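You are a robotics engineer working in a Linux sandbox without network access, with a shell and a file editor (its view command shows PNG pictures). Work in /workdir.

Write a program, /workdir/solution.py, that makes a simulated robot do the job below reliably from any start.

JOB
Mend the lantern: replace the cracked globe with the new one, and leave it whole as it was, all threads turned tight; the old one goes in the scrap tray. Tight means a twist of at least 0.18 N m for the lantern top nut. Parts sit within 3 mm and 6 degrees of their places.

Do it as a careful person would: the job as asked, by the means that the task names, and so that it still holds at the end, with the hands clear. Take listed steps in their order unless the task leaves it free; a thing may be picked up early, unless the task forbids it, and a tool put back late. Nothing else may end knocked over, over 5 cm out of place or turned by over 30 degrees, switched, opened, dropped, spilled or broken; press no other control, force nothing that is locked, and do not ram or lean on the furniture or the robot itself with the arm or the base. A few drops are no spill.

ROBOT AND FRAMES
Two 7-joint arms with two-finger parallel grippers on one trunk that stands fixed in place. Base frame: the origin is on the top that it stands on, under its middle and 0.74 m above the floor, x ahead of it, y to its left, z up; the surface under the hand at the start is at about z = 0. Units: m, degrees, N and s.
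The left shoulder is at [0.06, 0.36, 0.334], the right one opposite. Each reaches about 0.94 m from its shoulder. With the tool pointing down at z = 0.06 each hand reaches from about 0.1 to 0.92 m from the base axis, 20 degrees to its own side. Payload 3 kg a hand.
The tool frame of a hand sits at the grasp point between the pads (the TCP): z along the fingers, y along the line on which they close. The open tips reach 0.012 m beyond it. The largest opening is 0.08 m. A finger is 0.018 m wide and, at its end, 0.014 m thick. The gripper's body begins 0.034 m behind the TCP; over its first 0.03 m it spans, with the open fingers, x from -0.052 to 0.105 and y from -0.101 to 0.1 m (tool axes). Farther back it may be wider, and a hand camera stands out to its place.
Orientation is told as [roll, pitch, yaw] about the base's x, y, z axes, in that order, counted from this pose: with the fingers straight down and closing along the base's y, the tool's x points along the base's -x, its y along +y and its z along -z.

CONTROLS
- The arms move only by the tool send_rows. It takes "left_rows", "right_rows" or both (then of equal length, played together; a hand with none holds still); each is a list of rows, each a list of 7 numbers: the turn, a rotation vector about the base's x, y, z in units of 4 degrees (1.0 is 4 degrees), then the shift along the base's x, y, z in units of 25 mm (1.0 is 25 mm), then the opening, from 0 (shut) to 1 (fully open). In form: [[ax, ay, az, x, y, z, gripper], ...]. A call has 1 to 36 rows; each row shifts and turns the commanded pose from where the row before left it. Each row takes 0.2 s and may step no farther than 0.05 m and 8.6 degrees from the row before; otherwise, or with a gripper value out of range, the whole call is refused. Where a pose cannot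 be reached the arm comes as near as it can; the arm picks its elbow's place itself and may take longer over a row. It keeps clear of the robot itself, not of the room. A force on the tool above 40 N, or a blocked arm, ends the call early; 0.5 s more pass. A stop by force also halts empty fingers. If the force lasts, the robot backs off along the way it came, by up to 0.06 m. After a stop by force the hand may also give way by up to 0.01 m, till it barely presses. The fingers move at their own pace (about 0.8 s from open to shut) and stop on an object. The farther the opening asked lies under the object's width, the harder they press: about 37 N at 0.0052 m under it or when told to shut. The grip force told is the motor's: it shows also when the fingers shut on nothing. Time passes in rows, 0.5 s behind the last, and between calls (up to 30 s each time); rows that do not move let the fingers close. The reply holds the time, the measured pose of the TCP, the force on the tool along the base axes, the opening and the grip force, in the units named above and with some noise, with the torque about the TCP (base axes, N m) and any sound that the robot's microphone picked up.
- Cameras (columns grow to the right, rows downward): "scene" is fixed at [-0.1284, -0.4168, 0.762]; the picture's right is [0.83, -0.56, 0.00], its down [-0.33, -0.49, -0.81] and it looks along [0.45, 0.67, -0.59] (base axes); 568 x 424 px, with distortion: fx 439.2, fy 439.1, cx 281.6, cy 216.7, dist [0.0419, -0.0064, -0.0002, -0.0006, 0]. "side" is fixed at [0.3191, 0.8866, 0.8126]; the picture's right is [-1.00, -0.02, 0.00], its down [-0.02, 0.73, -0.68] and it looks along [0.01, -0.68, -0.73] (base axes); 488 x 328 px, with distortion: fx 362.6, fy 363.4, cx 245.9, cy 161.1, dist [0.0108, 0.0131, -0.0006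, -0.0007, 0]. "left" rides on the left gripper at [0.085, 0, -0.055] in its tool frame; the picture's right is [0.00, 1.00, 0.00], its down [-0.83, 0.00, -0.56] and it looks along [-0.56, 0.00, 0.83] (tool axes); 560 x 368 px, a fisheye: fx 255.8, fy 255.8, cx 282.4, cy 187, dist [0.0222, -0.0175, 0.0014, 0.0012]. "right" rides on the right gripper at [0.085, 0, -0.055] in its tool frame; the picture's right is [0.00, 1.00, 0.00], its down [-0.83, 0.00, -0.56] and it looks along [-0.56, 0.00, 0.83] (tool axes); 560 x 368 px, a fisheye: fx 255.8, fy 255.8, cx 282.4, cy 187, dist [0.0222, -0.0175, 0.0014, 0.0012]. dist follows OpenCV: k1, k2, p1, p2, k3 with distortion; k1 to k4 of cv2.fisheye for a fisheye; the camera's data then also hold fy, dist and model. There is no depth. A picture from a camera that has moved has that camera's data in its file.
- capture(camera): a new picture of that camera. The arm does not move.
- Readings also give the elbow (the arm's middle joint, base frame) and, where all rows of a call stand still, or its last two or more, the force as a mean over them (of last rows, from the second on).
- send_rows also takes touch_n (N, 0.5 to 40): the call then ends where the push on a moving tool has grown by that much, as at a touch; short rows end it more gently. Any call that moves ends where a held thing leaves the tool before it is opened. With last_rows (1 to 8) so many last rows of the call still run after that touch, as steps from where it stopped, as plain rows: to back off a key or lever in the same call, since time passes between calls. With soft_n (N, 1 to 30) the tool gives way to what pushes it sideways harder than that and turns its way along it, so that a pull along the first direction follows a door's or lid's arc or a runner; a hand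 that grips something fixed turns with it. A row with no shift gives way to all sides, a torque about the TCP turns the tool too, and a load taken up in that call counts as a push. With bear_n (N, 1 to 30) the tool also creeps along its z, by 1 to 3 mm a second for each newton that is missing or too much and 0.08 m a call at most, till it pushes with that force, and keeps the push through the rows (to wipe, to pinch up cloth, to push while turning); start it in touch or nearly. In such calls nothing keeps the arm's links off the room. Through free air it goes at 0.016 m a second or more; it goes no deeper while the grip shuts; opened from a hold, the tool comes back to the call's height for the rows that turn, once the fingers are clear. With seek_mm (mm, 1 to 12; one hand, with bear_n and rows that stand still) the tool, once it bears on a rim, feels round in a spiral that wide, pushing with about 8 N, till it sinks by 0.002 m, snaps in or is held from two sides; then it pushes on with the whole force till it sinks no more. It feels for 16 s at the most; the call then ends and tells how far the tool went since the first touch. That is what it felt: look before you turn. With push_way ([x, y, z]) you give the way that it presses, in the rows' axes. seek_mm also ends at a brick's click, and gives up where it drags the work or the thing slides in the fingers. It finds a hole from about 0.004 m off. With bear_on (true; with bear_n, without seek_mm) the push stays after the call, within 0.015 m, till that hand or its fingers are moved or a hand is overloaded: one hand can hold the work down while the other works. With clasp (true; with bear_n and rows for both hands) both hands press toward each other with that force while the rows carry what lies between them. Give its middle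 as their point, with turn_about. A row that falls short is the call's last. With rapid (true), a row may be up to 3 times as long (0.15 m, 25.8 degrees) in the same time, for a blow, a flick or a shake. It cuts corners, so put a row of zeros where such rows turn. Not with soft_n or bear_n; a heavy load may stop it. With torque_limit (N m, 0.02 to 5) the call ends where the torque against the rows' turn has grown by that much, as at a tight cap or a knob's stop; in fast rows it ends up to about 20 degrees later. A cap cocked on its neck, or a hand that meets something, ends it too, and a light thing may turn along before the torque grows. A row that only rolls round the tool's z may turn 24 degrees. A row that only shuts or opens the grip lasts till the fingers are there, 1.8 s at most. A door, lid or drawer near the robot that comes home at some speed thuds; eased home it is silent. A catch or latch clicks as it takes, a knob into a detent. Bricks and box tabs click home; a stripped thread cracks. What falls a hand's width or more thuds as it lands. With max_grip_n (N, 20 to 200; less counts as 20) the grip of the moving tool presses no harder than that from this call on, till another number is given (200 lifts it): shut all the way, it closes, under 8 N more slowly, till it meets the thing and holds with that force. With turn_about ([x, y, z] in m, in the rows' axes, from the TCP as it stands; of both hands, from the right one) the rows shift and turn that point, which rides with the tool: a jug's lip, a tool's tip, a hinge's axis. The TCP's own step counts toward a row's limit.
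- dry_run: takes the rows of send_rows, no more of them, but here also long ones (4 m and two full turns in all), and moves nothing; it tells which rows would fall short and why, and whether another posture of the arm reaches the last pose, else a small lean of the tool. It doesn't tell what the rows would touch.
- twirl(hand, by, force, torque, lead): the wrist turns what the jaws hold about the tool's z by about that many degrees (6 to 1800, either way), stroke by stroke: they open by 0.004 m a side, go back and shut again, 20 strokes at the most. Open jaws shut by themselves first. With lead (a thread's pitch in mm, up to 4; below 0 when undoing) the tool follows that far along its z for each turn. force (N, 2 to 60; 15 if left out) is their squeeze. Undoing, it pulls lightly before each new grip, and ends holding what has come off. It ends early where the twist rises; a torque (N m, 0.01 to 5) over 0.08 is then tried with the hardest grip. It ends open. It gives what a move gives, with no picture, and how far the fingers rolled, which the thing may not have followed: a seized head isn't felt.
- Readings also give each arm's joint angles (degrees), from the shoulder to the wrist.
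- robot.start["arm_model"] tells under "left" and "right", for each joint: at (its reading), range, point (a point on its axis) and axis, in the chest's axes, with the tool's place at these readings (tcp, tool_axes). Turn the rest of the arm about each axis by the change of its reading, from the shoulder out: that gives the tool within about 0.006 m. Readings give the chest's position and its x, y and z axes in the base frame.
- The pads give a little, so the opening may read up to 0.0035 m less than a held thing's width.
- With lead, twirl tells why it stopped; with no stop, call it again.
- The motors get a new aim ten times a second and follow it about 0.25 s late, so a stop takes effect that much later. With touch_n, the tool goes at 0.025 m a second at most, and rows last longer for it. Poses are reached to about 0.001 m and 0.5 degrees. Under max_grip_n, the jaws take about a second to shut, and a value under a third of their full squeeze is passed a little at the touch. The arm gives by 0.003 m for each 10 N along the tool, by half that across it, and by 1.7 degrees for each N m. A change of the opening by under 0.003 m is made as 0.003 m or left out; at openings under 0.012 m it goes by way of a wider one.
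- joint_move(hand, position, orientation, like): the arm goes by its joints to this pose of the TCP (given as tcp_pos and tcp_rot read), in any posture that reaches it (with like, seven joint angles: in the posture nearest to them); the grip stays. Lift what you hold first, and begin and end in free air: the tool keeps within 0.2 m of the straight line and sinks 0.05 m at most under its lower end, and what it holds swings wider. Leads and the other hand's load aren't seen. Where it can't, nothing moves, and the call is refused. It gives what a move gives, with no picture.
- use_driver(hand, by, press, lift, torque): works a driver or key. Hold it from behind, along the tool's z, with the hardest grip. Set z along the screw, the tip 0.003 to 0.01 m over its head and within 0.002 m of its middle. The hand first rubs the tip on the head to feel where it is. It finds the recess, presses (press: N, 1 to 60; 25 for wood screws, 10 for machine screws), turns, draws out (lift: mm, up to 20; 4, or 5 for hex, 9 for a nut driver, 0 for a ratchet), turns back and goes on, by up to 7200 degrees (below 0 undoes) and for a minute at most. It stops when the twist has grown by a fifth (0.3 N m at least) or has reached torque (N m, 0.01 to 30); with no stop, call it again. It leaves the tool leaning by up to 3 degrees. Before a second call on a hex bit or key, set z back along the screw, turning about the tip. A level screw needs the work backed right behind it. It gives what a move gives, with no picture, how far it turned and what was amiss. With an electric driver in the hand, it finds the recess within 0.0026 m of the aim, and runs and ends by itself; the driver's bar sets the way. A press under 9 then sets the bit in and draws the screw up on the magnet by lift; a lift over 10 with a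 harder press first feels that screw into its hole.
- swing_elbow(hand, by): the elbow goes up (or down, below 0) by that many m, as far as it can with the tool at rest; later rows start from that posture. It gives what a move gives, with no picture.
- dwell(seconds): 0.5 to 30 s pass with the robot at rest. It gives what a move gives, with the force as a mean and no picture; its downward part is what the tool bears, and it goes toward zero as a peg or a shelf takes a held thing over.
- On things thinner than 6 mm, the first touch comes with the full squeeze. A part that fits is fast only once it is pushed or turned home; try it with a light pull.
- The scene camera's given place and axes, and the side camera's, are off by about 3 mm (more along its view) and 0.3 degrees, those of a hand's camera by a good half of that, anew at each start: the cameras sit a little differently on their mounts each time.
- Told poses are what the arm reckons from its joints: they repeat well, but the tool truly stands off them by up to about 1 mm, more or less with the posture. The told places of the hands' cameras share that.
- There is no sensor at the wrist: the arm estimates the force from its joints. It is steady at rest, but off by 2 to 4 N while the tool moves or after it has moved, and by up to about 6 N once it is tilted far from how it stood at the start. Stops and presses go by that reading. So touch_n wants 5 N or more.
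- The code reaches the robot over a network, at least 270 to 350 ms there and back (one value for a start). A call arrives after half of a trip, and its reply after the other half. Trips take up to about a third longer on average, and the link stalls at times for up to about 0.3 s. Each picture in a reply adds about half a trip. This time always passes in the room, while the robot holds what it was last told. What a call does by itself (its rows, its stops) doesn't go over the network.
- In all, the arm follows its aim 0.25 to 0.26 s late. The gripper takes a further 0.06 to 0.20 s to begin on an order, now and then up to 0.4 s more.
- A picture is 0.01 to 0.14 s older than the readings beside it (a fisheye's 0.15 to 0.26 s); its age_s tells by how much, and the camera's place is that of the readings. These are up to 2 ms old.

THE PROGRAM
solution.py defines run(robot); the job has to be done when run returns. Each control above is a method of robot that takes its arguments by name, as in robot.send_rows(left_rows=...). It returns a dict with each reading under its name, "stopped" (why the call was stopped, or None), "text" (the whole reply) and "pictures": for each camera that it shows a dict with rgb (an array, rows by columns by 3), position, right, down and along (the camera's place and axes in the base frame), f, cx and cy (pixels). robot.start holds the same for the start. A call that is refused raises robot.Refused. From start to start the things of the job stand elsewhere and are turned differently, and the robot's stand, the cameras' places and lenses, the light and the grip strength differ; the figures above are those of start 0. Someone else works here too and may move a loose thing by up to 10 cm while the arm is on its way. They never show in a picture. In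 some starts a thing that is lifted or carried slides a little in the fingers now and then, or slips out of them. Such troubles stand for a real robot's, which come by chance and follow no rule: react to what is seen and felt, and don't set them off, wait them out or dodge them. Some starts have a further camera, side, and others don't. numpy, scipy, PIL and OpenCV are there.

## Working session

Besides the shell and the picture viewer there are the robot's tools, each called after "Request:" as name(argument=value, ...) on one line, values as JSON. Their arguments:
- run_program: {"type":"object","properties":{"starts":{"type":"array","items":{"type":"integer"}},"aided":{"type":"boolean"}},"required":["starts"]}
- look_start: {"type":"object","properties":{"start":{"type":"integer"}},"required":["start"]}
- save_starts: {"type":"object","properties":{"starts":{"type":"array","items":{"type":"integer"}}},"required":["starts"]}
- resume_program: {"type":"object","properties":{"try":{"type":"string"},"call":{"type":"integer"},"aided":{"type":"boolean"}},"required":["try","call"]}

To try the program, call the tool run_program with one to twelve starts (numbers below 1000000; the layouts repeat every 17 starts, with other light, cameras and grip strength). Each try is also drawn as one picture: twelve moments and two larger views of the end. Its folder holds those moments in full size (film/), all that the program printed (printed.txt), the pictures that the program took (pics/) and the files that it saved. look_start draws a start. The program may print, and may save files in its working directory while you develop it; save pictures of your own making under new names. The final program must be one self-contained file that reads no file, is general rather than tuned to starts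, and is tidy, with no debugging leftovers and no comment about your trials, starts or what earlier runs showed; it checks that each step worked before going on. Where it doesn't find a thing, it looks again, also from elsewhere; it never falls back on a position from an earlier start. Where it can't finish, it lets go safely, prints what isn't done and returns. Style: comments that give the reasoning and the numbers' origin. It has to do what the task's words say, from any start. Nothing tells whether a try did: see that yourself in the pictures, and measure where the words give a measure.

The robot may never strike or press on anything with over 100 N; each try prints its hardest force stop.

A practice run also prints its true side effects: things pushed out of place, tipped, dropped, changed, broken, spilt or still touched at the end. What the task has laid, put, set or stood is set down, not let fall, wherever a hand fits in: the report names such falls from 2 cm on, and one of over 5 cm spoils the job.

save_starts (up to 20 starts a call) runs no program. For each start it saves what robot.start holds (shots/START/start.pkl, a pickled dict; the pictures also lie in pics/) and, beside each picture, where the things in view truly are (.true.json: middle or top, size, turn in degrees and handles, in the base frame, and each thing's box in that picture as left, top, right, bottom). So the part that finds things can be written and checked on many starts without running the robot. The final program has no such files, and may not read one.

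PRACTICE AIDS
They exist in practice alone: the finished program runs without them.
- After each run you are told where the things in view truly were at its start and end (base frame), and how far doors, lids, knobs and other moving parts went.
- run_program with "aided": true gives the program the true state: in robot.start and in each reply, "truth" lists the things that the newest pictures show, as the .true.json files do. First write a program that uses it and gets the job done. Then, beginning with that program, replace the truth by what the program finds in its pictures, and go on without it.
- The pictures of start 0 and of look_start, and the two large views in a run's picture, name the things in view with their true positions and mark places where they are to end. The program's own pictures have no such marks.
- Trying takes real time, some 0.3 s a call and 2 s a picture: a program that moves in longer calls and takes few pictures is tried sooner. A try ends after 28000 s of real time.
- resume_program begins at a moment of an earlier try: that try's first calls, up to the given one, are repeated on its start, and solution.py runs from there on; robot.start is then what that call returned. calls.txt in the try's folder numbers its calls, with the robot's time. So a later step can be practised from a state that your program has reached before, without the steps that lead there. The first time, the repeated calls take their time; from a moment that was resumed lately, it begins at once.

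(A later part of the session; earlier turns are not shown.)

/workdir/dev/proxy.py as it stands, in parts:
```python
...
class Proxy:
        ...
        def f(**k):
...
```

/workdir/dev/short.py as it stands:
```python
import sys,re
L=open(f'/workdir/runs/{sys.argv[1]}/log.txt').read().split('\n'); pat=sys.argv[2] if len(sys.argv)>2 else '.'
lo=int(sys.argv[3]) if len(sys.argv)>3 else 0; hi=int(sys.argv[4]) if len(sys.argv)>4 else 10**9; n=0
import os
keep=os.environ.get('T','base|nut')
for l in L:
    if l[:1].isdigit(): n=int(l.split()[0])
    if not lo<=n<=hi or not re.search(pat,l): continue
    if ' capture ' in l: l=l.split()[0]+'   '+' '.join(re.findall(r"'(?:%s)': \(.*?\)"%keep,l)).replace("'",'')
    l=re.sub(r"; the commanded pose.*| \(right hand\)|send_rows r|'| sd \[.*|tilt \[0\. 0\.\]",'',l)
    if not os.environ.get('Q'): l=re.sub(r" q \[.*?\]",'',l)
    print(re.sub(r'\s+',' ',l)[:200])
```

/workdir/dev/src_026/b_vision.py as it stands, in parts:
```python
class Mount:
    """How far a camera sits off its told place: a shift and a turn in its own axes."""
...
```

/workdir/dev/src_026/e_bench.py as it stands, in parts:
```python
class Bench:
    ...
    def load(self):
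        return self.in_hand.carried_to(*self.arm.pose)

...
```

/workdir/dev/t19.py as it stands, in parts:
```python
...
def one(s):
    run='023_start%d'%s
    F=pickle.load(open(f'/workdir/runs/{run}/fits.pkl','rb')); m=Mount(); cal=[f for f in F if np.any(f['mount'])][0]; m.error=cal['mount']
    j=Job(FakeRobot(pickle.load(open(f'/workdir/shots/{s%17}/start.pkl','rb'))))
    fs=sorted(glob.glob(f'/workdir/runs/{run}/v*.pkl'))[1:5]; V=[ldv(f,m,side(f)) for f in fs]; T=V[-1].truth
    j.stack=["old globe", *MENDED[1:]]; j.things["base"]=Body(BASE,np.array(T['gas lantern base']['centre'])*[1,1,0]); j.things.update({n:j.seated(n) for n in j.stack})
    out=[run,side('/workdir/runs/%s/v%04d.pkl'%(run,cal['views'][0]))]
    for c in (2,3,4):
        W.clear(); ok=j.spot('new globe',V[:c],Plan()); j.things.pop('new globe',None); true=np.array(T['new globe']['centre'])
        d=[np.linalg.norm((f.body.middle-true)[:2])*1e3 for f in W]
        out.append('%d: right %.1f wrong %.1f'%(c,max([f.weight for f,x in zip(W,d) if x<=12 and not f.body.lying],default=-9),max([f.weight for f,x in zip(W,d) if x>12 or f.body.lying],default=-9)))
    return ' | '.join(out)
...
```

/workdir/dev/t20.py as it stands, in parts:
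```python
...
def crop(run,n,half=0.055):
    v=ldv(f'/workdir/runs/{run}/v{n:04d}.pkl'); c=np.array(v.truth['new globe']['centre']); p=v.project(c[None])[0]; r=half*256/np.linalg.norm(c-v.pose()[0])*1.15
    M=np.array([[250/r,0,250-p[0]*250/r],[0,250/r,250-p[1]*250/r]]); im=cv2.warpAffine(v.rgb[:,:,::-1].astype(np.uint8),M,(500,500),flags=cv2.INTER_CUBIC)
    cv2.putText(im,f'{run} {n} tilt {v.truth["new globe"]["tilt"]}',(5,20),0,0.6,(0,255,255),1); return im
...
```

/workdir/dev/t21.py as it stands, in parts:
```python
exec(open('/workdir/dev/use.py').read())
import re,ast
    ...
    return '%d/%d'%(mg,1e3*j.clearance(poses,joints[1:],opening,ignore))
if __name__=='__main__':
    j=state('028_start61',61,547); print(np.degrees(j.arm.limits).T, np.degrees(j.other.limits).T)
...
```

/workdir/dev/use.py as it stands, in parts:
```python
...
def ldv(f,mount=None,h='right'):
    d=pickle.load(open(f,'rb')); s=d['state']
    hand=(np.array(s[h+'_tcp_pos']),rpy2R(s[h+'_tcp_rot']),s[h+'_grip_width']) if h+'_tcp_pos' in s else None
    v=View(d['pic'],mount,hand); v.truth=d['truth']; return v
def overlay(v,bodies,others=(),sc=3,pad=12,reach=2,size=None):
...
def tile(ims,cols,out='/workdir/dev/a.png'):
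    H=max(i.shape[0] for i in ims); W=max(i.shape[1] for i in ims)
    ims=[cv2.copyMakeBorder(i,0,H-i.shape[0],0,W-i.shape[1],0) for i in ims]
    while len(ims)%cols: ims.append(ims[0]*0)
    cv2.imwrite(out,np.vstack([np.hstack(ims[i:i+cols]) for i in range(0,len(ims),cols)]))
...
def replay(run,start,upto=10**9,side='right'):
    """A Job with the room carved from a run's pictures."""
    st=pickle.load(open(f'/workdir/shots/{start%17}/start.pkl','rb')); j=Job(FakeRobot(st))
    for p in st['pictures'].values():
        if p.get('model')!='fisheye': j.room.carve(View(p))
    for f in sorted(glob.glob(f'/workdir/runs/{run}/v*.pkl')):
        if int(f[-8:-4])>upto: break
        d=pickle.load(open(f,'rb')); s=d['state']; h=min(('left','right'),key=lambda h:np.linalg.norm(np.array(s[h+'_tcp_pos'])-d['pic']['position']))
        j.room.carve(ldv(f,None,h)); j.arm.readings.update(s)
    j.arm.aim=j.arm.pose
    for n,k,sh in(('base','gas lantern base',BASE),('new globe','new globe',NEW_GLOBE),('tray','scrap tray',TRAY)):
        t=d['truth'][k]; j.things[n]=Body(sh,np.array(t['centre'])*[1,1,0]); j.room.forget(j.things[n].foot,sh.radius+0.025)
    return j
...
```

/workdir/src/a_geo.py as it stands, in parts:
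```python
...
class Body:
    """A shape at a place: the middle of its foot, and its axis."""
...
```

```bash
cd /workdir; T='nut' python3 dev/short.py 028_start56 . 700 790 | grep -v "fit \|dry" | cut -c1-130 | sed 's/send_rows l//' | head -70
```

```text
700 t1158.3  8 {touch_n: 8} [0.5466, 0.1708, 0.2076] [0.1, 0.0, 68.6] F [0.8, 1.7, 1.5] Mz 0.04 w 0.0423 0.1 
701 t1160.6  1 {max_grip_n: 32} [0.5471, 0.1705, 0.2076] [0.2, 0.0, 68.6] F [2.6, 3.7, 1.7] Mz 0.0 w 0.0252 25.7 
702 t1162.0  3 [0.5473, 0.1703, 0.2055] [0.0, 0.0, 68.6] F [-4.7, 4.4, 14.6] Mz 0.01 w 0.0253 25.7 
703 t1169.8  34 [0.5458, 0.1695, 0.2017] [0.1, 0.2, 158.3] F [-3.0, 2.3, 13.4] Mz 0.03 w 0.0252 25.7 
704 t1171.1  2 [0.5458, 0.1696, 0.2017] [0.1, 0.2, 158.3] F [-0.6, -2.1, 1.0] Mz 0.04 w 0.0252 25.7 
705 t1172.5  1 [0.5467, 0.1707, 0.2017] [0.0, -0.3, 158.3] F [0.6, -0.2, 1.0] Mz 0.06 w 0.0421 0.0 
706 t1174.5  5 [0.5465, 0.1702, 0.2417] [0.0, -0.3, 158.3] F [-0.5, 0.3, -1.2] Mz -0.15 w 0.0421 0.0 
708 t1176.0  1 [0.5464, 0.1703, 0.2458] [0.0, -0.3, 158.3] F [0.5, 1.0, -1.4] Mz -0.14 w 0.0421 0.2 
709 t1177.9 swing_elbow l 0 {by: 0.2} [0.5464, 0.17, 0.2459] [0.0, -0.2, 158.3] F [0.1, 0.3, -0.1] Mz 0.06 w 0.0421 0.0 left hand 
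711 t1182.7  18 [0.5471, 0.1703, 0.2467] [0.0, 0.0, -58.3] F [0.4, -0.2, 1.3] Mz -0.01 w 0.0421 0.1 
713 t1187.2  16 [0.5472, 0.1707, 0.2466] [0.0, 0.2, 68.8] F [-0.1, 0.4, 1.3] Mz -0.05 w 0.0421 0.0 
714 nut: (547, 169, 195, -105, 0)
NUT 1.76 true 1.5 yaw nut -105 hood 34 base 27 [0.547, 0.169]
715 t1189.1  1 [0.5472, 0.1705, 0.2467] [0.0, 0.2, 68.6] F [-0.1, 0.4, 1.4] Mz -0.05 w 0.0421 0.0 
716 t1191.6  8 {touch_n: 8} [0.5468, 0.1704, 0.2062] [0.0, 0.2, 68.6] F [0.8, -0.4, 2.7] Mz 0.11 w 0.0421 0.1 
717 t1193.4  1 {max_grip_n: 32} [0.547, 0.1702, 0.2062] [0.0, 0.2, 68.6] F [1.2, -0.7, 1.8] Mz 0.11 w 0.0246 28.2 
718 t1195.0  3 [0.5475, 0.1704, 0.2048] [0.0, 0.1, 68.6] F [-5.4, 2.7, 17.2] Mz 0.11 w 0.0243 27.5 
719 t1196.1  1 [0.5474, 0.1703, 0.2034] [-0.1, 0.0, 61.8] F [-3.1, 1.6, 16.1] Mz 0.12 w 0.0243 28.1 
720 t1197.6  3 [0.5474, 0.1703, 0.2034] [0.0, 0.0, 61.7] F [-0.1, 0.5, 1.2] Mz 0.13 w 0.0243 28.0 
721 t1199.4  1 [0.5472, 0.1705, 0.2035] [0.0, 0.0, 61.7] F [-0.3, 0.7, 1.8] Mz 0.07 w 0.0323 0.0 
722 t1200.5  1 [0.5472, 0.1705, 0.2035] [0.0, 0.0, 61.7] F [-0.4, 0.8, 1.7] Mz 0.06 w 0.0323 0.1 
723 t1201.6  1 {touch_n: 8} [0.5472, 0.1704, 0.2067] [0.0, 0.0, 61.8] F [0.8, 1.2, 0.7] Mz -0.14 w 0.0323 0.0 
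724 t1203.7  1 {max_grip_n: 32} [0.5473, 0.1705, 0.2067] [0.0, -0.1, 61.7] F [2.5, -0.1, 0.1] Mz -0.11 w 0.0243 25.4 
725 t1205.2  3 [0.5475, 0.1704, 0.205] [-0.1, -0.2, 61.8] F [-1.7, 3.7, 16.6] Mz 0.02 w 0.0244 25.5 
726 t1206.3  1 [0.5477, 0.1705, 0.2041] [-0.1, 0.0, 54.6] F [-1.5, 1.5, 16.9] Mz 0.03 w 0.0243 25.5 
727 t1207.4  1 [0.548, 0.1701, 0.2035] [0.0, -0.3, 48.0] F [-2.4, 2.8, 18.7] Mz 0.04 w 0.0244 26.3 
728 t1208.8  3 [0.5476, 0.1702, 0.2036] [-0.1, -0.3, 48.0] F [3.3, 0.1, 1.3] Mz 0.05 w 0.0243 25.4 
729 t1210.6  1 [0.5473, 0.1705, 0.2032] [0.1, 0.1, 47.5] F [-0.3, 0.2, 0.8] Mz -0.02 w 0.0323 0.0 
730 t1211.8  1 [0.5467, 0.1696, 0.2034] [0.1, 0.1, 47.5] F [0.3, 1.2, 0.3] Mz -0.02 w 0.0323 0.2 
731 t1212.9  1 {touch_n: 8} [0.5469, 0.1698, 0.2064] [0.1, 0.1, 47.5] F [0.3, 1.1, -1.3] Mz -0.17 w 0.0323 0.1 
732 t1214.9  1 {max_grip_n: 32} [0.547, 0.1696, 0.2064] [0.1, 0.1, 47.5] F [2.4, -0.7, -0.5] Mz -0.17 w 0.0243 25.5 
733 t1216.4  3 [0.547, 0.1695, 0.2047] [0.0, 0.0, 47.6] F [-2.4, 1.8, 16.0] Mz -0.08 w 0.0244 25.0 
734 t1217.5  1 [0.5474, 0.1695, 0.2035] [0.3, -0.2, 40.6] F [-3.4, 1.9, 18.8] Mz -0.08 w 0.0244 26.0 
735 t1218.9  3 [0.5472, 0.1696, 0.2035] [0.2, -0.2, 40.5] F [2.9, -1.2, 1.7] Mz -0.06 w 0.0243 26.1 
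736 t1220.8  1 [0.5464, 0.1702, 0.2037] [0.3, -0.2, 40.5] F [0.1, -0.3, 1.8] Mz -0.08 w 0.0323 0.0 
737 t1221.9  1 [0.5464, 0.1701, 0.2037] [0.3, -0.2, 40.5] F [0.0, -0.4, 1.7] Mz -0.08 w 0.0323 0.0 
738 t1223.0  1 {touch_n: 8} [0.5461, 0.1701, 0.2069] [0.3, -0.2, 40.5] F [0.1, 0.9, 0.0] Mz -0.2 w 0.0323 0.1 
739 t1225.0  1 {max_grip_n: 32} [0.5468, 0.1693, 0.2072] [0.3, -0.2, 40.5] F [-0.5, -2.1, 0.0] Mz -0.16 w 0.0243 26.1 
740 t1226.5  3 [0.5474, 0.1697, 0.2046] [0.0, -0.4, 40.5] F [-5.4, 1.3, 16.3] Mz -0.04 w 0.0244 25.8 
741 t1227.6  1 [0.5478, 0.1697, 0.2028] [0.2, -0.2, 33.8] F [-3.0, 2.2, 17.3] Mz 0.1 w 0.0244 26.0 
742 t1229.1  3 [0.5477, 0.1698, 0.2028] [0.2, -0.2, 33.8] F [2.9, -0.9, 1.1] Mz 0.1 w 0.0243 26.5 
743 t1230.9  1 [0.5467, 0.1705, 0.2028] [0.2, -0.2, 33.8] F [0.4, 0.4, 1.1] Mz 0.12 w 0.0323 0.0 
744 t1232.0  1 [0.5467, 0.1705, 0.2028] [0.2, -0.2, 33.8] F [0.6, 0.4, 1.1] Mz 0.12 w 0.0323 0.1 
745 t1233.1  1 {touch_n: 8} [0.5468, 0.1703, 0.2065] [0.2, -0.2, 33.9] F [0.2, -0.3, 0.7] Mz -0.08 w 0.0323 0.1 
746 t1235.2  1 {max_grip_n: 32} [0.5469, 0.1699, 0.2066] [-0.1, 0.1, 33.8] F [1.5, -2.9, -0.4] Mz -0.09 w 0.0243 25.8 
747 t1236.7  3 [0.5473, 0.1696, 0.2045] [0.0, 0.1, 33.8] F [-3.5, 0.7, 16.6] Mz 0.09 w 0.0244 25.7 
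748 t1237.9  1 [0.5475, 0.1696, 0.2027] [0.2, -0.1, 26.7] F [-2.2, 0.5, 17.6] Mz 0.14 w 0.0244 26.0 
749 t1239.3  3 [0.5473, 0.1698, 0.2027] [0.2, -0.1, 26.7] F [3.0, -2.1, 2.0] Mz 0.14 w 0.0243 25.7 
750 t1240.6  1 [0.5466, 0.1705, 0.2025] [0.2, -0.1, 26.7] F [0.5, 0.0, 2.0] Mz 0.1 w 0.0323 0.2 
751 t1241.7  1 [0.5466, 0.1704, 0.2025] [0.2, -0.1, 26.7] F [0.6, -0.1, 2.0] Mz 0.1 w 0.0323 0.0 
752 t1243.0  1 {touch_n: 8} [0.5467, 0.1706, 0.2065] [0.2, -0.1, 26.7] F [0.5, -0.2, 0.3] Mz -0.15 w 0.0323 0.0 
753 t1245.0  1 {max_grip_n: 32} [0.5468, 0.1696, 0.2066] [0.1, -0.2, 26.7] F [2.9, -1.5, 0.1] Mz -0.13 w 0.0243 25.5 
754 t1246.5  3 [0.5473, 0.1696, 0.2044] [0.1, -0.3, 26.6] F [-3.3, 1.1, 17.0] Mz -0.01 w 0.0244 25.9 
755 t1247.6  1 [0.5477, 0.1693, 0.2028] [0.1, -0.2, 19.7] F [-3.2, 2.1, 18.6] Mz 0.08 w 0.0246 26.5 
756 t1249.1  3 [0.5475, 0.1694, 0.2028] [0.1, -0.2, 19.7] F [2.6, -0.9, 0.9] Mz 0.07 w 0.0243 25.9 
757 t1250.4  1 [0.5468, 0.1701, 0.2027] [0.5, 0.1, 19.7] F [0.8, 0.0, 1.2] Mz 0.07 w 0.0323 0.0 
758 t1251.5  1 [0.5468, 0.1701, 0.2027] [0.5, 0.1, 19.7] F [0.8, 0.0, 1.1] Mz 0.06 w 0.0323 0.0 
759 t1252.6  1 {touch_n: 8} [0.5469, 0.1699, 0.2068] [0.5, 0.0, 19.6] F [0.9, 0.3, 0.4] Mz -0.13 w 0.0323 0.1 
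760 t1254.6  1 {max_grip_n: 32} [0.547, 0.1694, 0.2066] [0.5, 0.1, 19.6] F [1.4, -0.2, 0.2] Mz -0.1 w 0.0243 25.5 
761 t1256.1  3 [0.5473, 0.1696, 0.2046] [0.3, -0.1, 19.7] F [-3.0, -0.1, 15.8] Mz 0.02 w 0.0244 26.7 
762 t1257.3  1 [0.5475, 0.1693, 0.2028] [-0.1, -0.1, 12.7] F [-3.9, 0.8, 18.6] Mz 0.12 w 0.0244 26.1 
763 t1258.8  3 [0.5472, 0.1695, 0.2029] [-0.1, 0.0, 12.7] F [1.9, -1.8, 1.2] Mz 0.11 w 0.0243 25.8 
764 t1260.6  1 [0.5466, 0.1701, 0.2034] [0.2, 0.3, 12.7] F [0.2, -0.2, 1.7] Mz 0.05 w 0.0323 0.1 
765 t1261.7  1 [0.5466, 0.1702, 0.2034] [0.2, 0.3, 12.7] F [0.2, -0.2, 1.7] Mz 0.05 w 0.0323 0.1 
766 t1262.7  1 {touch_n: 8} [0.5465, 0.1704, 0.2069] [0.3, 0.3, 12.7] F [0.0, 1.5, -0.6] Mz -0.15 w 0.0323 0.0 
767 t1264.8  1 {max_grip_n: 32} [0.5466, 0.1693, 0.2065] [0.3, 0.3, 12.6] F [-1.3, -0.2, 0.9] Mz -0.16 w 0.0243 26.1 
768 t1266.2  3 [0.5474, 0.1691, 0.2042] [0.1, 0.1, 12.6] F [-0.9, 3.6, 16.6] Mz -0.04 w 0.0244 25.6 
769 t1267.3  1 [0.5478, 0.1692, 0.2023] [0.0, -0.2, 5.9] F [-3.3, 1.5, 17.3] Mz 0.08 w 0.0244 26.2 
770 t1268.8  3 [0.5476, 0.1693, 0.2024] [0.0, -0.3, 5.9] F [3.2, -1.6, 0.2] Mz 0.07 w 0.0243 26.0 
771 t1270.2  1 [0.5468, 0.17, 0.2023] [0.4, 0.1, 5.4] F [0.5, 0.5, 0.2] Mz 0.1 w 0.0323 0.1 
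```

```bash
cd /workdir; T='new' python3 dev/short.py 028_start46 'fit|STEP|capture|LOWER|stopped|thud' 384 640 | cut -c1-135 | sed 's/ trouble.*//; s/dof . //; s/ tilt.*//' | awk '{ if ($0 ~ /^[0-9]+ new/) { k=$0; sub(/^[0-9]+ /,"",k); if (k==p) next; p=k }; print }' | head -130
```

```text
390 new: (486, 175, 28, -11, 90)
 fit [LYING_GLOBE] share 0.48 144 at [487.29 138.28 27.28] d [ 2.14 -0.17 -0.12]
 fit [LYING_GLOBE] share 0.39 146 at [489.09 137.98 27.47] d [-1.06 -0.47 0.08]
 fit [LYING_GLOBE] share 0.42 144 at [487.43 138.25 27.57] d [ 2.28 -5.2 0.17]
 fit [LYING_GLOBE] share 0.99 146 at [479.51 139.62 28.75] d [-0.64 1.17 1.35]
395 new: (486, 174, 28, -10, 90)
 fit [LYING_GLOBE] share 1.00 156 at [492.05 207.73 29.15] d [ 0.08 -0.77 0.32]
STEP put_aside right held new globe stack []
404 new: (455, -45, 57, -22, 90)
 fit [LYING_GLOBE] share 0.84 155 at [466.93 -13.29 57.95] d [-1.05 0.02 0.21]
406 t638.0 18 {touch_n: 6} [0.456, -0.044, 0.0543] [-0.1, 0.1, 158.3] F [-1.7, 1.2, 1.5] Mz 0.09 w 0.0699 20.7 stopped in row 17: the f
LOWER new globe 0.8 in_hand [ 0.19 -33.9 25.47]
409 new: (448, -41, 28, -22, 90)
 fit [LYING_GLOBE] share 0.36 152 at [465.17 -10.89 27.52] d [-3.6 1.66 -0.48]
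 fit [LYING_GLOBE] share 0.31 156 at [467.92 -11.69 27.79] d [-5.84 0.86 -0.21]
 fit [LYING_GLOBE] share 0.39 152 at [465. -10.81 27.47] d [-3.77 -3.26 -0.53]
 fit [LYING_GLOBE] share 0.38 152 at [465.12 -10.86 27.49] d [ 1.35 1.69 -0.51]
 fit [LYING_GLOBE] share 0.38 152 at [465.19 -10.9 27.52] d [-3.58 6.65 -0.48]
STEP back_off right held None stack []
STEP search right held None stack []
 fit [LYING_GLOBE] share 0.72 262 at [436.02 -74.77 26.78] d [-4.48 1.08 -1.22]
 fit [LYING_GLOBE] share 0.72 262 at [436.02 -74.77 26.77] d [-2.99 0.08 -1.23]
 fit [LYING_GLOBE] share 0.72 262 at [436.02 -74.78 26.77] d [-2.99 2.08 -1.23]
 fit [LYING_GLOBE] share 0.72 262 at [436.01 -74.77 26.78] d [ 3.69 -2.89 -1.22]
 fit [NEW_GLOBE] share 0.26 47 at [210.04 134.5 77.49] d [15.35 -0.45 -0.05] 
STEP pick right held None stack []
 fit [LYING_GLOBE] share 0.40 154 at [431.95 -73.57 26.58] d [-4.07 1.21 -0.2 ]
 fit [LYING_GLOBE] share 0.28 152 at [444.79 -77.2 27.37] d [ 3.76 -2.42 0.6 ]
 fit [LYING_GLOBE] share 0.29 150 at [433.92 -73.05 25.29] d [-2.1 -3.28 -1.49]
 fit [LYING_GLOBE] share 0.40 154 at [431.88 -73.55 26.54] d [ 0.85 1.22 -0.24]
 fit [LYING_GLOBE] share 0.38 154 at [432.76 -74.23 25.86] d [-3.27 5.55 -0.91]
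STEP back_off right held None stack []
STEP search right held None stack []
 fit [NEW_GLOBE] share 0.16 86 at [303.81 -16.74 0.01] d [-7.41 2.92 0.01] 
 fit [LYING_GLOBE] share 0.71 260 at [435.87 -74.68 26.91] d [-2.03 0.77 -1.09]
 fit [LYING_GLOBE] share 0.71 260 at [435.87 -74.68 26.91] d [-1.54 -0.73 -1.09]
 fit [LYING_GLOBE] share 0.71 260 at [435.87 -74.68 26.91] d [-3.53 2.77 -1.09]
 fit [LYING_GLOBE] share 0.71 260 at [435.86 -74.67 26.91] d [ 4.64 -2.21 -1.09]
 fit [NEW_GLOBE] share 0.23 47 at [194.33 135.56 77.54] d [-0.35 0.61 -0.01] 
STEP pick right held None stack []
 fit [LYING_GLOBE] share 0.83 144 at [434.88 -74.2 28.15] d [-0.99 0.48 1.24]
506 new: (447, -42, 28, -22, 90)
 fit [LYING_GLOBE] share 0.68 154 at [459.68 -9.89 28.86] d [-1.06 -0.58 0.66]
507 t772.1 5 [0.4312, -0.035, 0.0755] [0.4, 44.7, 158.5] F [-2.4, 2.3, 0.2] Mz -0.2 w 0.058 0.0 stopped in row 5: the held thing left t
STEP back_off right held None stack []
STEP search right held None stack []
516 new: (435, -39, 28, -18, 90)
 fit [LYING_GLOBE] share 0.44 262 at [428.52 -74.7 27.28] d [ 2.43 -0.53 -0.72]
 fit [LYING_GLOBE] share 0.44 262 at [428.53 -74.7 27.28] d [ 0.44 -1.54 -0.72]
 fit [LYING_GLOBE] share 0.44 262 at [428.56 -74.7 27.29] d [ 3.96 -2.54 -0.71]
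 fit [LYING_GLOBE] share 0.43 260 at [419.89 -71.83 27.75] d [ 3.48 -0.64 -0.25]
 fit [NEW_GLOBE] share 0.19 63 at [206.66 136.89 77.51] d [11.97 1.95 -0.03] 
 fit [LYING_GLOBE] share 0.52 310 at [419.63 -72.28 28.19] d [-4.06 2.51 0.19]
 fit [LYING_GLOBE] share 0.51 310 at [419.77 -72.33 28.18] d [-4.41 0.46 0.18]
 fit [LYING_GLOBE] share 0.52 308 at [419.66 -72.29 28.18] d [-2.53 1.5 0.18]
 fit [LYING_GLOBE] share 0.51 309 at [419.86 -72.37 28.21] d [-9.48 2.94 0.21]
 fit [NEW_GLOBE] share 0.41 99 at [214.57 131.4 77.72] d [19.89 -3.55 0.18] 
 fit [LYING_GLOBE] share 0.58 565 at [424.17 -73.37 27.46] d [-2.97 0.42 -0.54]
 fit [LYING_GLOBE] share 0.58 565 at [424.17 -73.37 27.46] d [-1.97 -0.58 -0.54]
 fit [LYING_GLOBE] share 0.59 565 at [424.17 -73.37 27.45] d [-0.47 1.42 -0.55]
 fit [LYING_GLOBE] share 0.50 568 at [420.07 -71.91 27.77] d [ 2.62 -1.1 -0.23]
 fit [NEW_GLOBE] share 0.30 165 at [214.62 131.72 77.91] d [19.94 -3.23 0.37] 
STEP pick right held None stack []
 fit [LYING_GLOBE] share 0.54 154 at [420.83 -72.75 27.53] d [-3.34 0.62 0.08]
 fit [LYING_GLOBE] share 0.30 152 at [432.69 -75.45 27.72] d [ 3.52 -2.09 0.27]
 fit [LYING_GLOBE] share 0.49 150 at [424.97 -72.82 26.48] d [ 0.81 -4.45 -0.97]
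 fit [LYING_GLOBE] share 0.54 154 at [420.83 -72.78 27.45] d [ 1.66 0.58 -0. ]
 fit [LYING_GLOBE] share 0.51 152 at [421.27 -73.25 26.8 ] d [-2.89 5.11 -0.66]
STEP back_off right held None stack []
STEP search right held None stack []
 fit [LYING_GLOBE] share 0.68 260 at [424.29 -73.08 26.81] d [-3.04 0.34 -1.19]
 fit [LYING_GLOBE] share 0.68 260 at [424.28 -73.08 26.81] d [-1.55 1.34 -1.19]
 fit [LYING_GLOBE] share 0.68 260 at [424.28 -73.07 26.81] d [-1.55 2.34 -1.19]
 fit [LYING_GLOBE] share 0.46 262 at [419.95 -71.43 27.66] d [ 2.31 -0.99 -0.34]
 fit [NEW_GLOBE] share 0.17 63 at [208.46 137.93 77.51] d [13.77 2.98 -0.03] 
STEP pick right held None stack []
 fit [LYING_GLOBE] share 0.83 150 at [423.23 -72.79 28.53] d [-1.05 0.28 1.73]
```

```bash
cd /workdir; T='new' python3 dev/short.py 028_start46 . 499 510 | cut -c1-170; cat > dev/t23.py <<'E'
exec(open('/workdir/dev/use.py').read())
import sys
def showfits(run,ns,pick='best'):
    F=pickle.load(open(f'/workdir/runs/{run}/fits.pkl','rb')); ims=[]
    for n in ns:
        fs=[f for f in F if f['views']==[n]]; f=max(fs,key=lambda f:f['share']); m=Mount(); m.error=f['mount']
        d=pickle.load(open(f'/workdir/runs/{run}/v{n:04d}.pkl','rb')); s=d['state']; h=min(('left','right'),key=lambda h:np.linalg.norm(np.array(s[h+'_tcp_pos'])-d['pic']['position']))
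        v=ldv(f'/workdir/runs/{run}/v{n:04d}.pkl',m,h); B=[Body(globals()[s],*p) for s,p in zip(f['shapes'],f['poses'])]
        im=overlay(v,B,[Body(globals()[s],a,b) for s,a,b in f['others']],size=500,pad=25); cv2.putText(im,'%d %.2f'%(n,f['share']),(5,20),0,0.6,(0,255,255),1); ims.append(im)
    return ims
if __name__=='__main__':
    tile(showfits(sys.argv[1],[int(x) for x in sys.argv[2:]]),3)
E
grep -n "capture" runs/028_start46/log.txt | awk -F'[: ]' '$2>400 && $2<625 {printf "%s ",$2}'; python3 dev/t23.py 028_start46 409 451 502 506 595
```

```text
499 dry every row is in reach
500 t761.8 6 [0.4325, -0.0355, 0.0966] [-0.2, 44.9, 158.5] F [-3.0, 3.5, 0.3] Mz -0.16 w 0.0798 0.1 
501 new: (448, -41, 28, -22, 90)
 fit [LYING_GLOBE] dof 4 share 0.83 144 at [434.88 -74.2 28.15] d [-0.99 0.48 1.24] tilt [21.03 53.3 ]
502 t764.2 1 [0.4323, -0.0355, 0.0952] [-0.1, 45.0, 158.6] F [-2.6, 3.6, 0.1] Mz -0.12 w 0.0798 0.1 
503 t765.2 1 [0.4308, -0.0352, 0.0954] [-0.2, 45.0, 158.6] F [-2.1, 3.0, 0.3] Mz -0.08 w 0.0798 0.1 
504 t768.1 10 {touch_n: 8} [0.4307, -0.0349, 0.0457] [-0.2, 45.0, 158.6] F [-3.5, 2.6, 2.3] Mz 0.16 w 0.0798 0.1 
505 t769.7 1 {max_grip_n: 20} [0.4308, -0.035, 0.0458] [-0.1, 45.0, 158.0] F [-2.8, 2.8, 2.8] Mz 0.1 w 0.0696 18.8 
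506 new: (447, -42, 28, -22, 90)
 fit [LYING_GLOBE] dof 3 share 0.68 154 at [459.68 -9.89 28.86] d [-1.06 -0.58 0.66] tilt [-21.4 -53.15]
507 t772.1 5 [0.4312, -0.035, 0.0755] [0.4, 44.7, 158.5] F [-2.4, 2.3, 0.2] Mz -0.2 w 0.058 0.0 stopped in row 5: the held thing left the tool
STEP back_off right held None stack [] trouble Unfinished(the new globe slipped out of the fingers) {base: [194.7, 134.9, 0.5], tray: [272.5, -160.0, 0.0], nut: [375.2, 3
508 t773.1 1 [0.4312, -0.035, 0.0756] [0.4, 44.7, 158.4] F [-2.3, 3.2, 0.0] Mz -0.22 w 0.0278 0.2 
509 t774.4 1 [0.4312, -0.035, 0.0755] [0.4, 44.7, 158.4] F [-2.2, 3.2, 0.0] Mz -0.23 w 0.0438 0.1 
510 t775.8 3 [0.4313, -0.0351, 0.1052] [0.4, 44.7, 158.5] F [-2.4, 2.1, 1.4] Mz -0.16 w 0.0438 0.1 
STEP search right held None stack [] trouble None {base: [194.7, 134.9, 0.5], tray: [272.5, -160.0, 0.0], nut: [375.2, 34.7, 0.3], hood: [355.0, 175.3, 1.3], ring: [276.4
404 409 417 424 430 434 439 445 451 462 470 476 480 485 492 501 506 516 523 530 535 539 546 553 558 565 569 575 579 583 589 595 603 607 613 617 621 Traceback (most recent call last):
  File "/workdir/dev/t23.py", line 12, in <module>
    tile(showfits(sys.argv[1],[int(x) for x in sys.argv[2:]]),3)
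         ~~~~~~~~^^^^^^^^^^^^^^^^^^^^^^^^^^^^^^^^^^^^^^^^^^^^
  File "/workdir/dev/t23.py", line 6, in showfits
    fs=[f for f in F if f['views']==[n]]; f=max(fs,key=lambda f:f['share']); m=Mount(); m.error=f['mount']
                                            ~~~^^^^^^^^^^^^^^^^^^^^^^^^^^^^
ValueError: max() iterable argument is empty
```

View /workdir/dev/a.png

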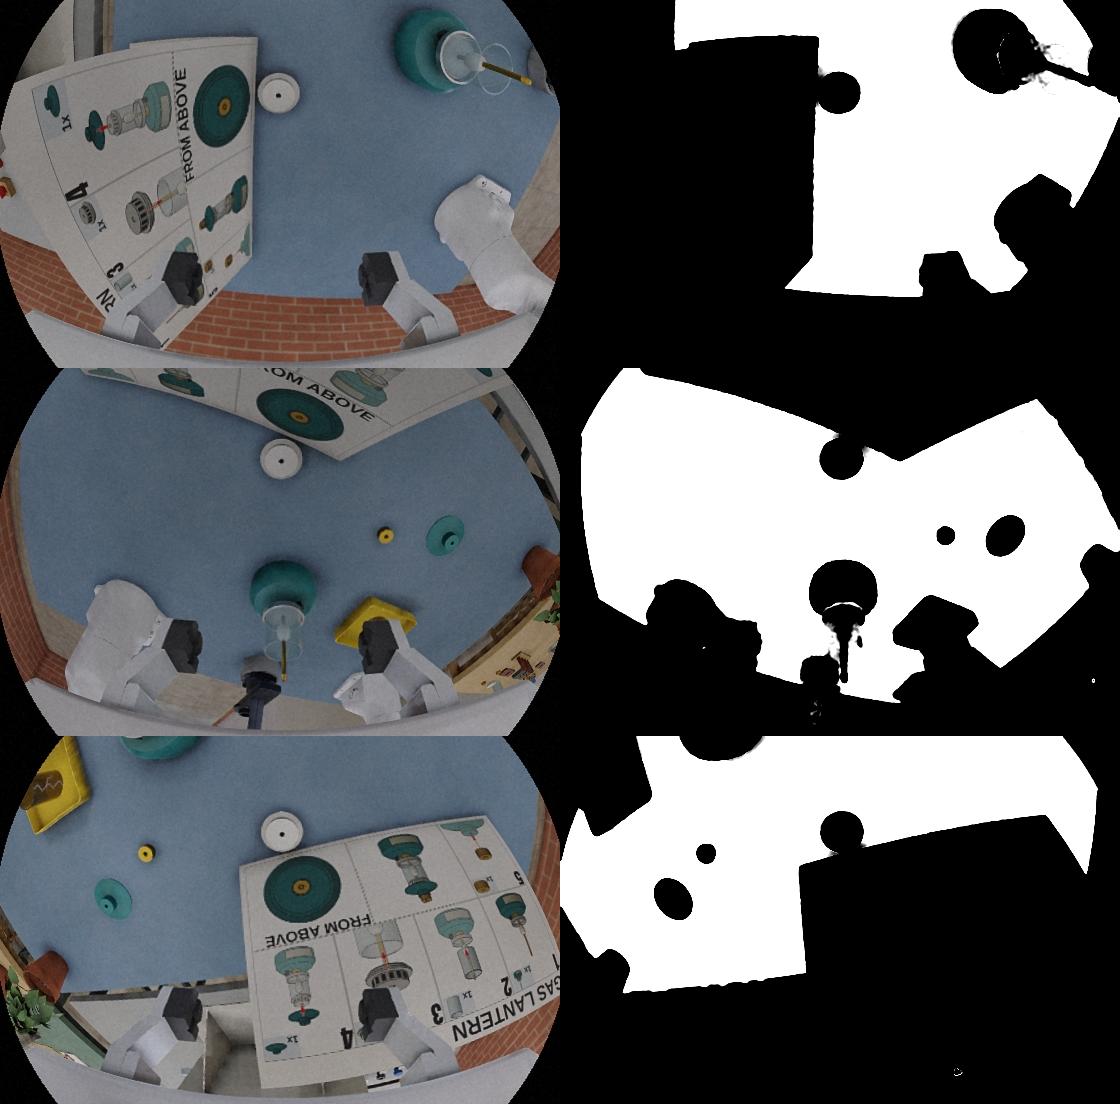

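```bash
cd /workdir; python3 dev/t23.py 028_start46 390 409 451 501 595 621
```

```text
Traceback (most recent call last):
  File "/workdir/dev/t23.py", line 12, in <module>
    tile(showfits(sys.argv[1],[int(x) for x in sys.argv[2:]]),3)
         ~~~~~~~~^^^^^^^^^^^^^^^^^^^^^^^^^^^^^^^^^^^^^^^^^^^^
  File "/workdir/dev/t23.py", line 6, in showfits
    fs=[f for f in F if f['views']==[n]]; f=max(fs,key=lambda f:f['share']); m=Mount(); m.error=f['mount']
                                            ~~~^^^^^^^^^^^^^^^^^^^^^^^^^^^^
ValueError: max() iterable argument is empty
```

View /workdir/dev/a.png

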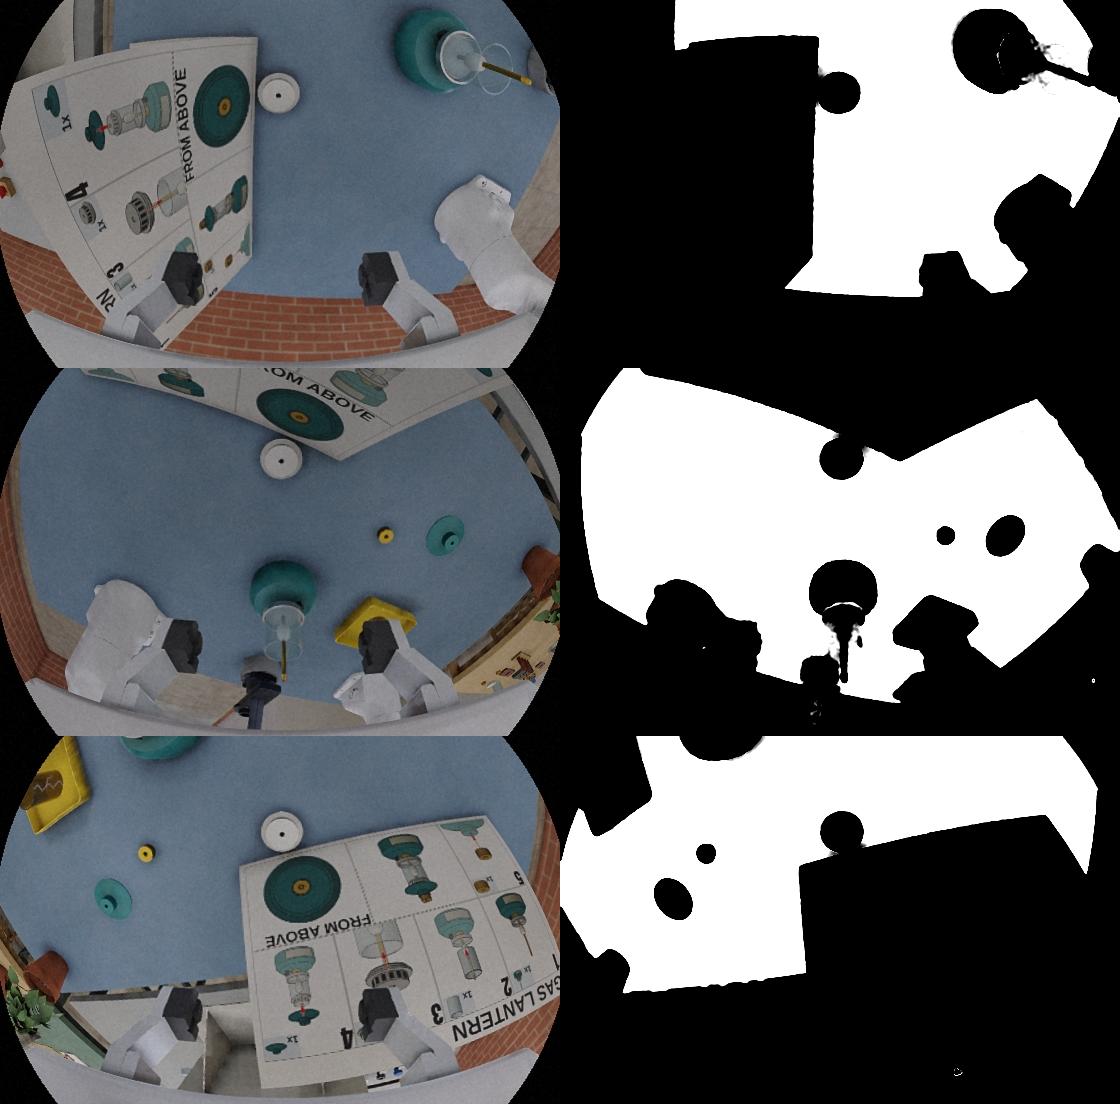

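```bash
cd /workdir; python3 dev/t23.py 028_start46 390 409 451 501 506 595 && echo ok
```

```text
ok
```

```bash
cd /workdir && wc -l src/*.py && cat src/a_geo.py && cat dev/build.sh
```

```text
  177 src/a_geo.py
  264 src/b_vision.py
  151 src/c_search.py
  207 src/d_arm.py
  175 src/e_bench.py
  195 src/f_sight.py
  197 src/g_hands.py
  137 src/h_nut.py
  134 src/i_job.py
 1637 total
"""Mend the gas lantern: undo the top nut, lift off the hood, the vent ring and the cracked globe,
stand that in the scrap tray, build the lantern up again round the new globe and tighten the nut.

One arm does the work while the other keeps out of its way. The parts are solids of revolution:
each is found by its colour and then placed to a fraction of a millimetre by fitting its outline
to the hand camera's pictures. Lengths are in metres and angles in degrees, unless noted.
"""
import cv2
import numpy as np
from scipy import ndimage
from scipy.spatial.transform import Rotation

MM = 0.001
UP = np.array([0.0, 0.0, 1.0])
FINGERS_DOWN = np.diag([-1.0, 1.0, -1.0])   # the tool's axes at roll = pitch = yaw = 0


def turn(vector):
    """The rotation matrix of a rotation vector (radians)."""
    return cv2.Rodrigues(np.asarray(vector, float))[0]


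def turn_between(start, end):
    """The rotation vector (radians, base axes) that takes one set of axes to another."""
    return Rotation.from_matrix(end @ start.T).as_rotvec()


def unit(vector):
    return vector / max(np.linalg.norm(vector), 1e-12)


def level(heading):
    """The level unit vector with this heading (degrees from the base's x)."""
    return np.array([np.cos(np.radians(heading)), np.sin(np.radians(heading)), 0.0])


def heading_of(vector):
    return np.degrees(np.arctan2(vector[1], vector[0]))


def degrees_between(a, b):
    return np.degrees(np.arccos(np.clip(unit(a) @ unit(b), -1, 1)))


def tool_axes(heading, slant=0.0):
    """Fingers down and the hand camera facing the heading; a slant leans the back of the
    hand that way, which brings the camera over the TCP (straight above it at 57 degrees)."""
    return turn(np.radians(heading) * UP) @ turn([0, np.radians(slant), 0]) @ FINGERS_DOWN


def axes_along(axis):
    """Any right-handed axes whose z is the given one."""
    x = unit(np.cross([0.0, 1.0, 0.0] if abs(axis[1]) < 0.9 else UP, axis))
    return np.column_stack([x, np.cross(axis, x), axis])


class Shape:
    """A solid of revolution. Sizes are given in mm as (radius, height over its foot).

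    outline: its outer profile, bottom to top.  rims: circles that show as sharp edges.
    walls: (radius, from, to) of cylinders whose outline shows.  lines: circles that show
    as a thin pale line (the end of a glass tube).  bore: the radius of a hollow middle.
    """

    def __init__(self, outline, rims=(), walls=(), lines=(), bore=0.0, clear=False):
        self.r, self.z = np.array(outline, float).T * MM
        self.z = self.z + 1e-7 * np.arange(len(self.z))   # np.interp wants rising heights
        self.rims, self.walls, self.lines = (np.array(x, float) * MM for x in (rims, walls, lines))
        self.bore, self.clear = bore * MM, clear
        self.radius, self.height = self.r.max(), self.z[-1]

    def radius_at(self, z):
        return np.interp(z, self.z, self.r, left=-1.0, right=-1.0)


class Body:
    """A shape at a place: the middle of its foot, and its axis."""

    def __init__(self, shape, foot, axis=UP):
        self.shape, self.foot, self.axis = shape, np.array(foot, float), unit(np.array(axis, float))

    def at(self, height):
        return self.foot + height * self.axis

    @property
    def middle(self):
        return self.at(self.shape.height / 2)

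    @property
    def lean(self):
        return degrees_between(self.axis, UP)

    @property
    def lying(self):
        return self.lean > 45

    @property
    def sole(self):
        """The middle of what it rests on, standing or lying."""
        return self.middle - self.shape.radius * UP if self.lying else self.foot

    def shifted(self, shift):
        return Body(self.shape, self.foot + shift, self.axis)

    def seen_from(self, origin, axes):
        return Body(self.shape, axes.T @ (self.foot - origin), axes.T @ self.axis)

    def carried_to(self, origin, axes):
        return Body(self.shape, origin + axes @ self.foot, axes @ self.axis)

    def cylindrical(self, points):
        offset = points - self.foot
        z = offset @ self.axis
        return np.sqrt(np.maximum((offset * offset).sum(-1) - z * z, 0)), z

    def gap(self, points):
        """The distance from these points to the body's outer hull; 0 inside it."""
        r, z = self.cylindrical(points)
        heights = np.union1d(self.shape.z, np.arange(0, self.shape.height, 3 * MM))
        beside = np.maximum(r[..., None] - self.shape.radius_at(heights), 0)
        return np.hypot(beside, z[..., None] - heights).min(-1)

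    def hull(self):
        """Points round the body's outer profile."""
        a = np.linspace(0, 2 * np.pi, 10, False)
        rings = [np.column_stack([r * np.cos(a), r * np.sin(a), 0 * a + z]) for r, z in zip(self.shape.r, self.shape.z)]
        return self.foot + np.concatenate(rings) @ axes_along(self.axis).T


# The parts' sizes, measured in close pictures taken with the hand camera from many sides.
NUT = Shape([(12.85, 0), (12.85, 12.6), (12, 13)], walls=[(13, 1, 12)],
            rims=[(12.85, 0.1), (13, 12.6), (4.4, 13)])
HOOD = Shape([(43.9, 0), (43.9, 2.1), (15.9, 11), (15.9, 24.4), (15, 25)], walls=[(16, 13, 24)],
             rims=[(43.9, 2.1), (15.9, 11), (16.1, 24.4), (3.45, 25.1)])
RING = Shape([(24.5, 0), (24.5, 6), (29, 6), (29, 9), (22, 9), (22, 21)], walls=[(22, 10, 20)],
             rims=[(29, 9.2), (22, 21.2), (3.4, 21.2)])
NEW_GLOBE = Shape([(28, 0), (28, 70)], lines=[(26.9, 70.2)], bore=25.5, clear=True)
OLD_GLOBE = Shape([(28, 0), (28, 70)], rims=[(28, 70), (25.7, 70)], walls=[(28, 8, 68)], bore=25.5)
LYING_GLOBE = Shape([(28, 0), (28, 70)], rims=[(28, 0), (28, 70)], walls=[(28, 4, 66)], bore=25.5)   # either one
SOLID_GLOBE = Shape([(30, 0), (30, 70)])   # for what a globe hides, with a margin
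BASE = Shape([(60.5, 0), (60.5, 34.4), (50.5, 47.5), (13, 56), (13, 73), (34.3, 73), (34.3, 83), (3, 83), (3, 197)],
             rims=[(60.6, 34.4), (50.5, 47.6), (34.4, 83.2), (31.1, 83)], walls=[(3, 150, 195)])
TRAY = Shape([(100, 0), (100, 30)], clear=True)   # the circle round it; it hides nothing
ROD_TOP = BASE.height
TRAY_FLOOR = 4 * MM
THREAD_LENGTH = 6 * MM   # how far over its seat the nut rests before its thread has taken


class Part:
    """A part of the lantern: its shape, the height of its foot in the whole lantern, and how it
    is held: the TCP's height over its foot and its width there (all mm), the hand's slant
    (degrees) and the most that the fingers may squeeze (N; 200 is no limit)."""

    def __init__(self, shape, seat, grip, width, slant=0.0, force=200):
        self.shape, self.seat, self.grip, self.width = shape, seat * MM, grip * MM, width * MM
        self.slant, self.force = slant, force


# The fingertips, 12 mm beyond the TCP, stay some 2 mm over whatever lies under them. The ring is
# held a little higher, or the rod would meet the palm. The rod stands 50 mm out of a globe, so
# a globe is held at a slant that lets the rod pass the palm, and, being glass, gently.
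PARTS = {
    "nut": Part(NUT, 187, 13.7, 25),
    "hood": Part(HOOD, 162, 25.2, 32),
    "ring": Part(RING, 141, 24.5, 44),
    "old globe": Part(OLD_GLOBE, 77, 58, 56, slant=45, force=20),
    "new globe": Part(NEW_GLOBE, 77, 58, 56, slant=45, force=20),
}
MENDED = ["new globe", "ring", "hood", "nut"]   # bottom to top, as the leaflet lists them


def resting(name, place, heading=None):
    """A part on the level support at this place: upright, or a globe on its side along a heading."""
    if heading is None:
        return Body(PARTS[name].shape, place)
    axis = level(heading)
    return Body(LYING_GLOBE, place + LYING_GLOBE.radius * UP - LYING_GLOBE.height / 2 * axis, axis)
#!/bin/bash
# build.sh            -> final solution ; build.sh x.py -> sources + proxy + experiment
cd /workdir; first=1; : > solution.py
for f in src/[a-y]_*.py; do [ $first = 1 ] || printf '\n\n' >> solution.py; first=0; cat $f >> solution.py; done
if [ -n "$1" ]; then printf '\n\n' >> solution.py; cat dev/proxy.py dev/trace.py >> solution.py; for x in "$@"; do cat dev/$x >> solution.py; done; fi
python3 -m py_compile solution.py
```

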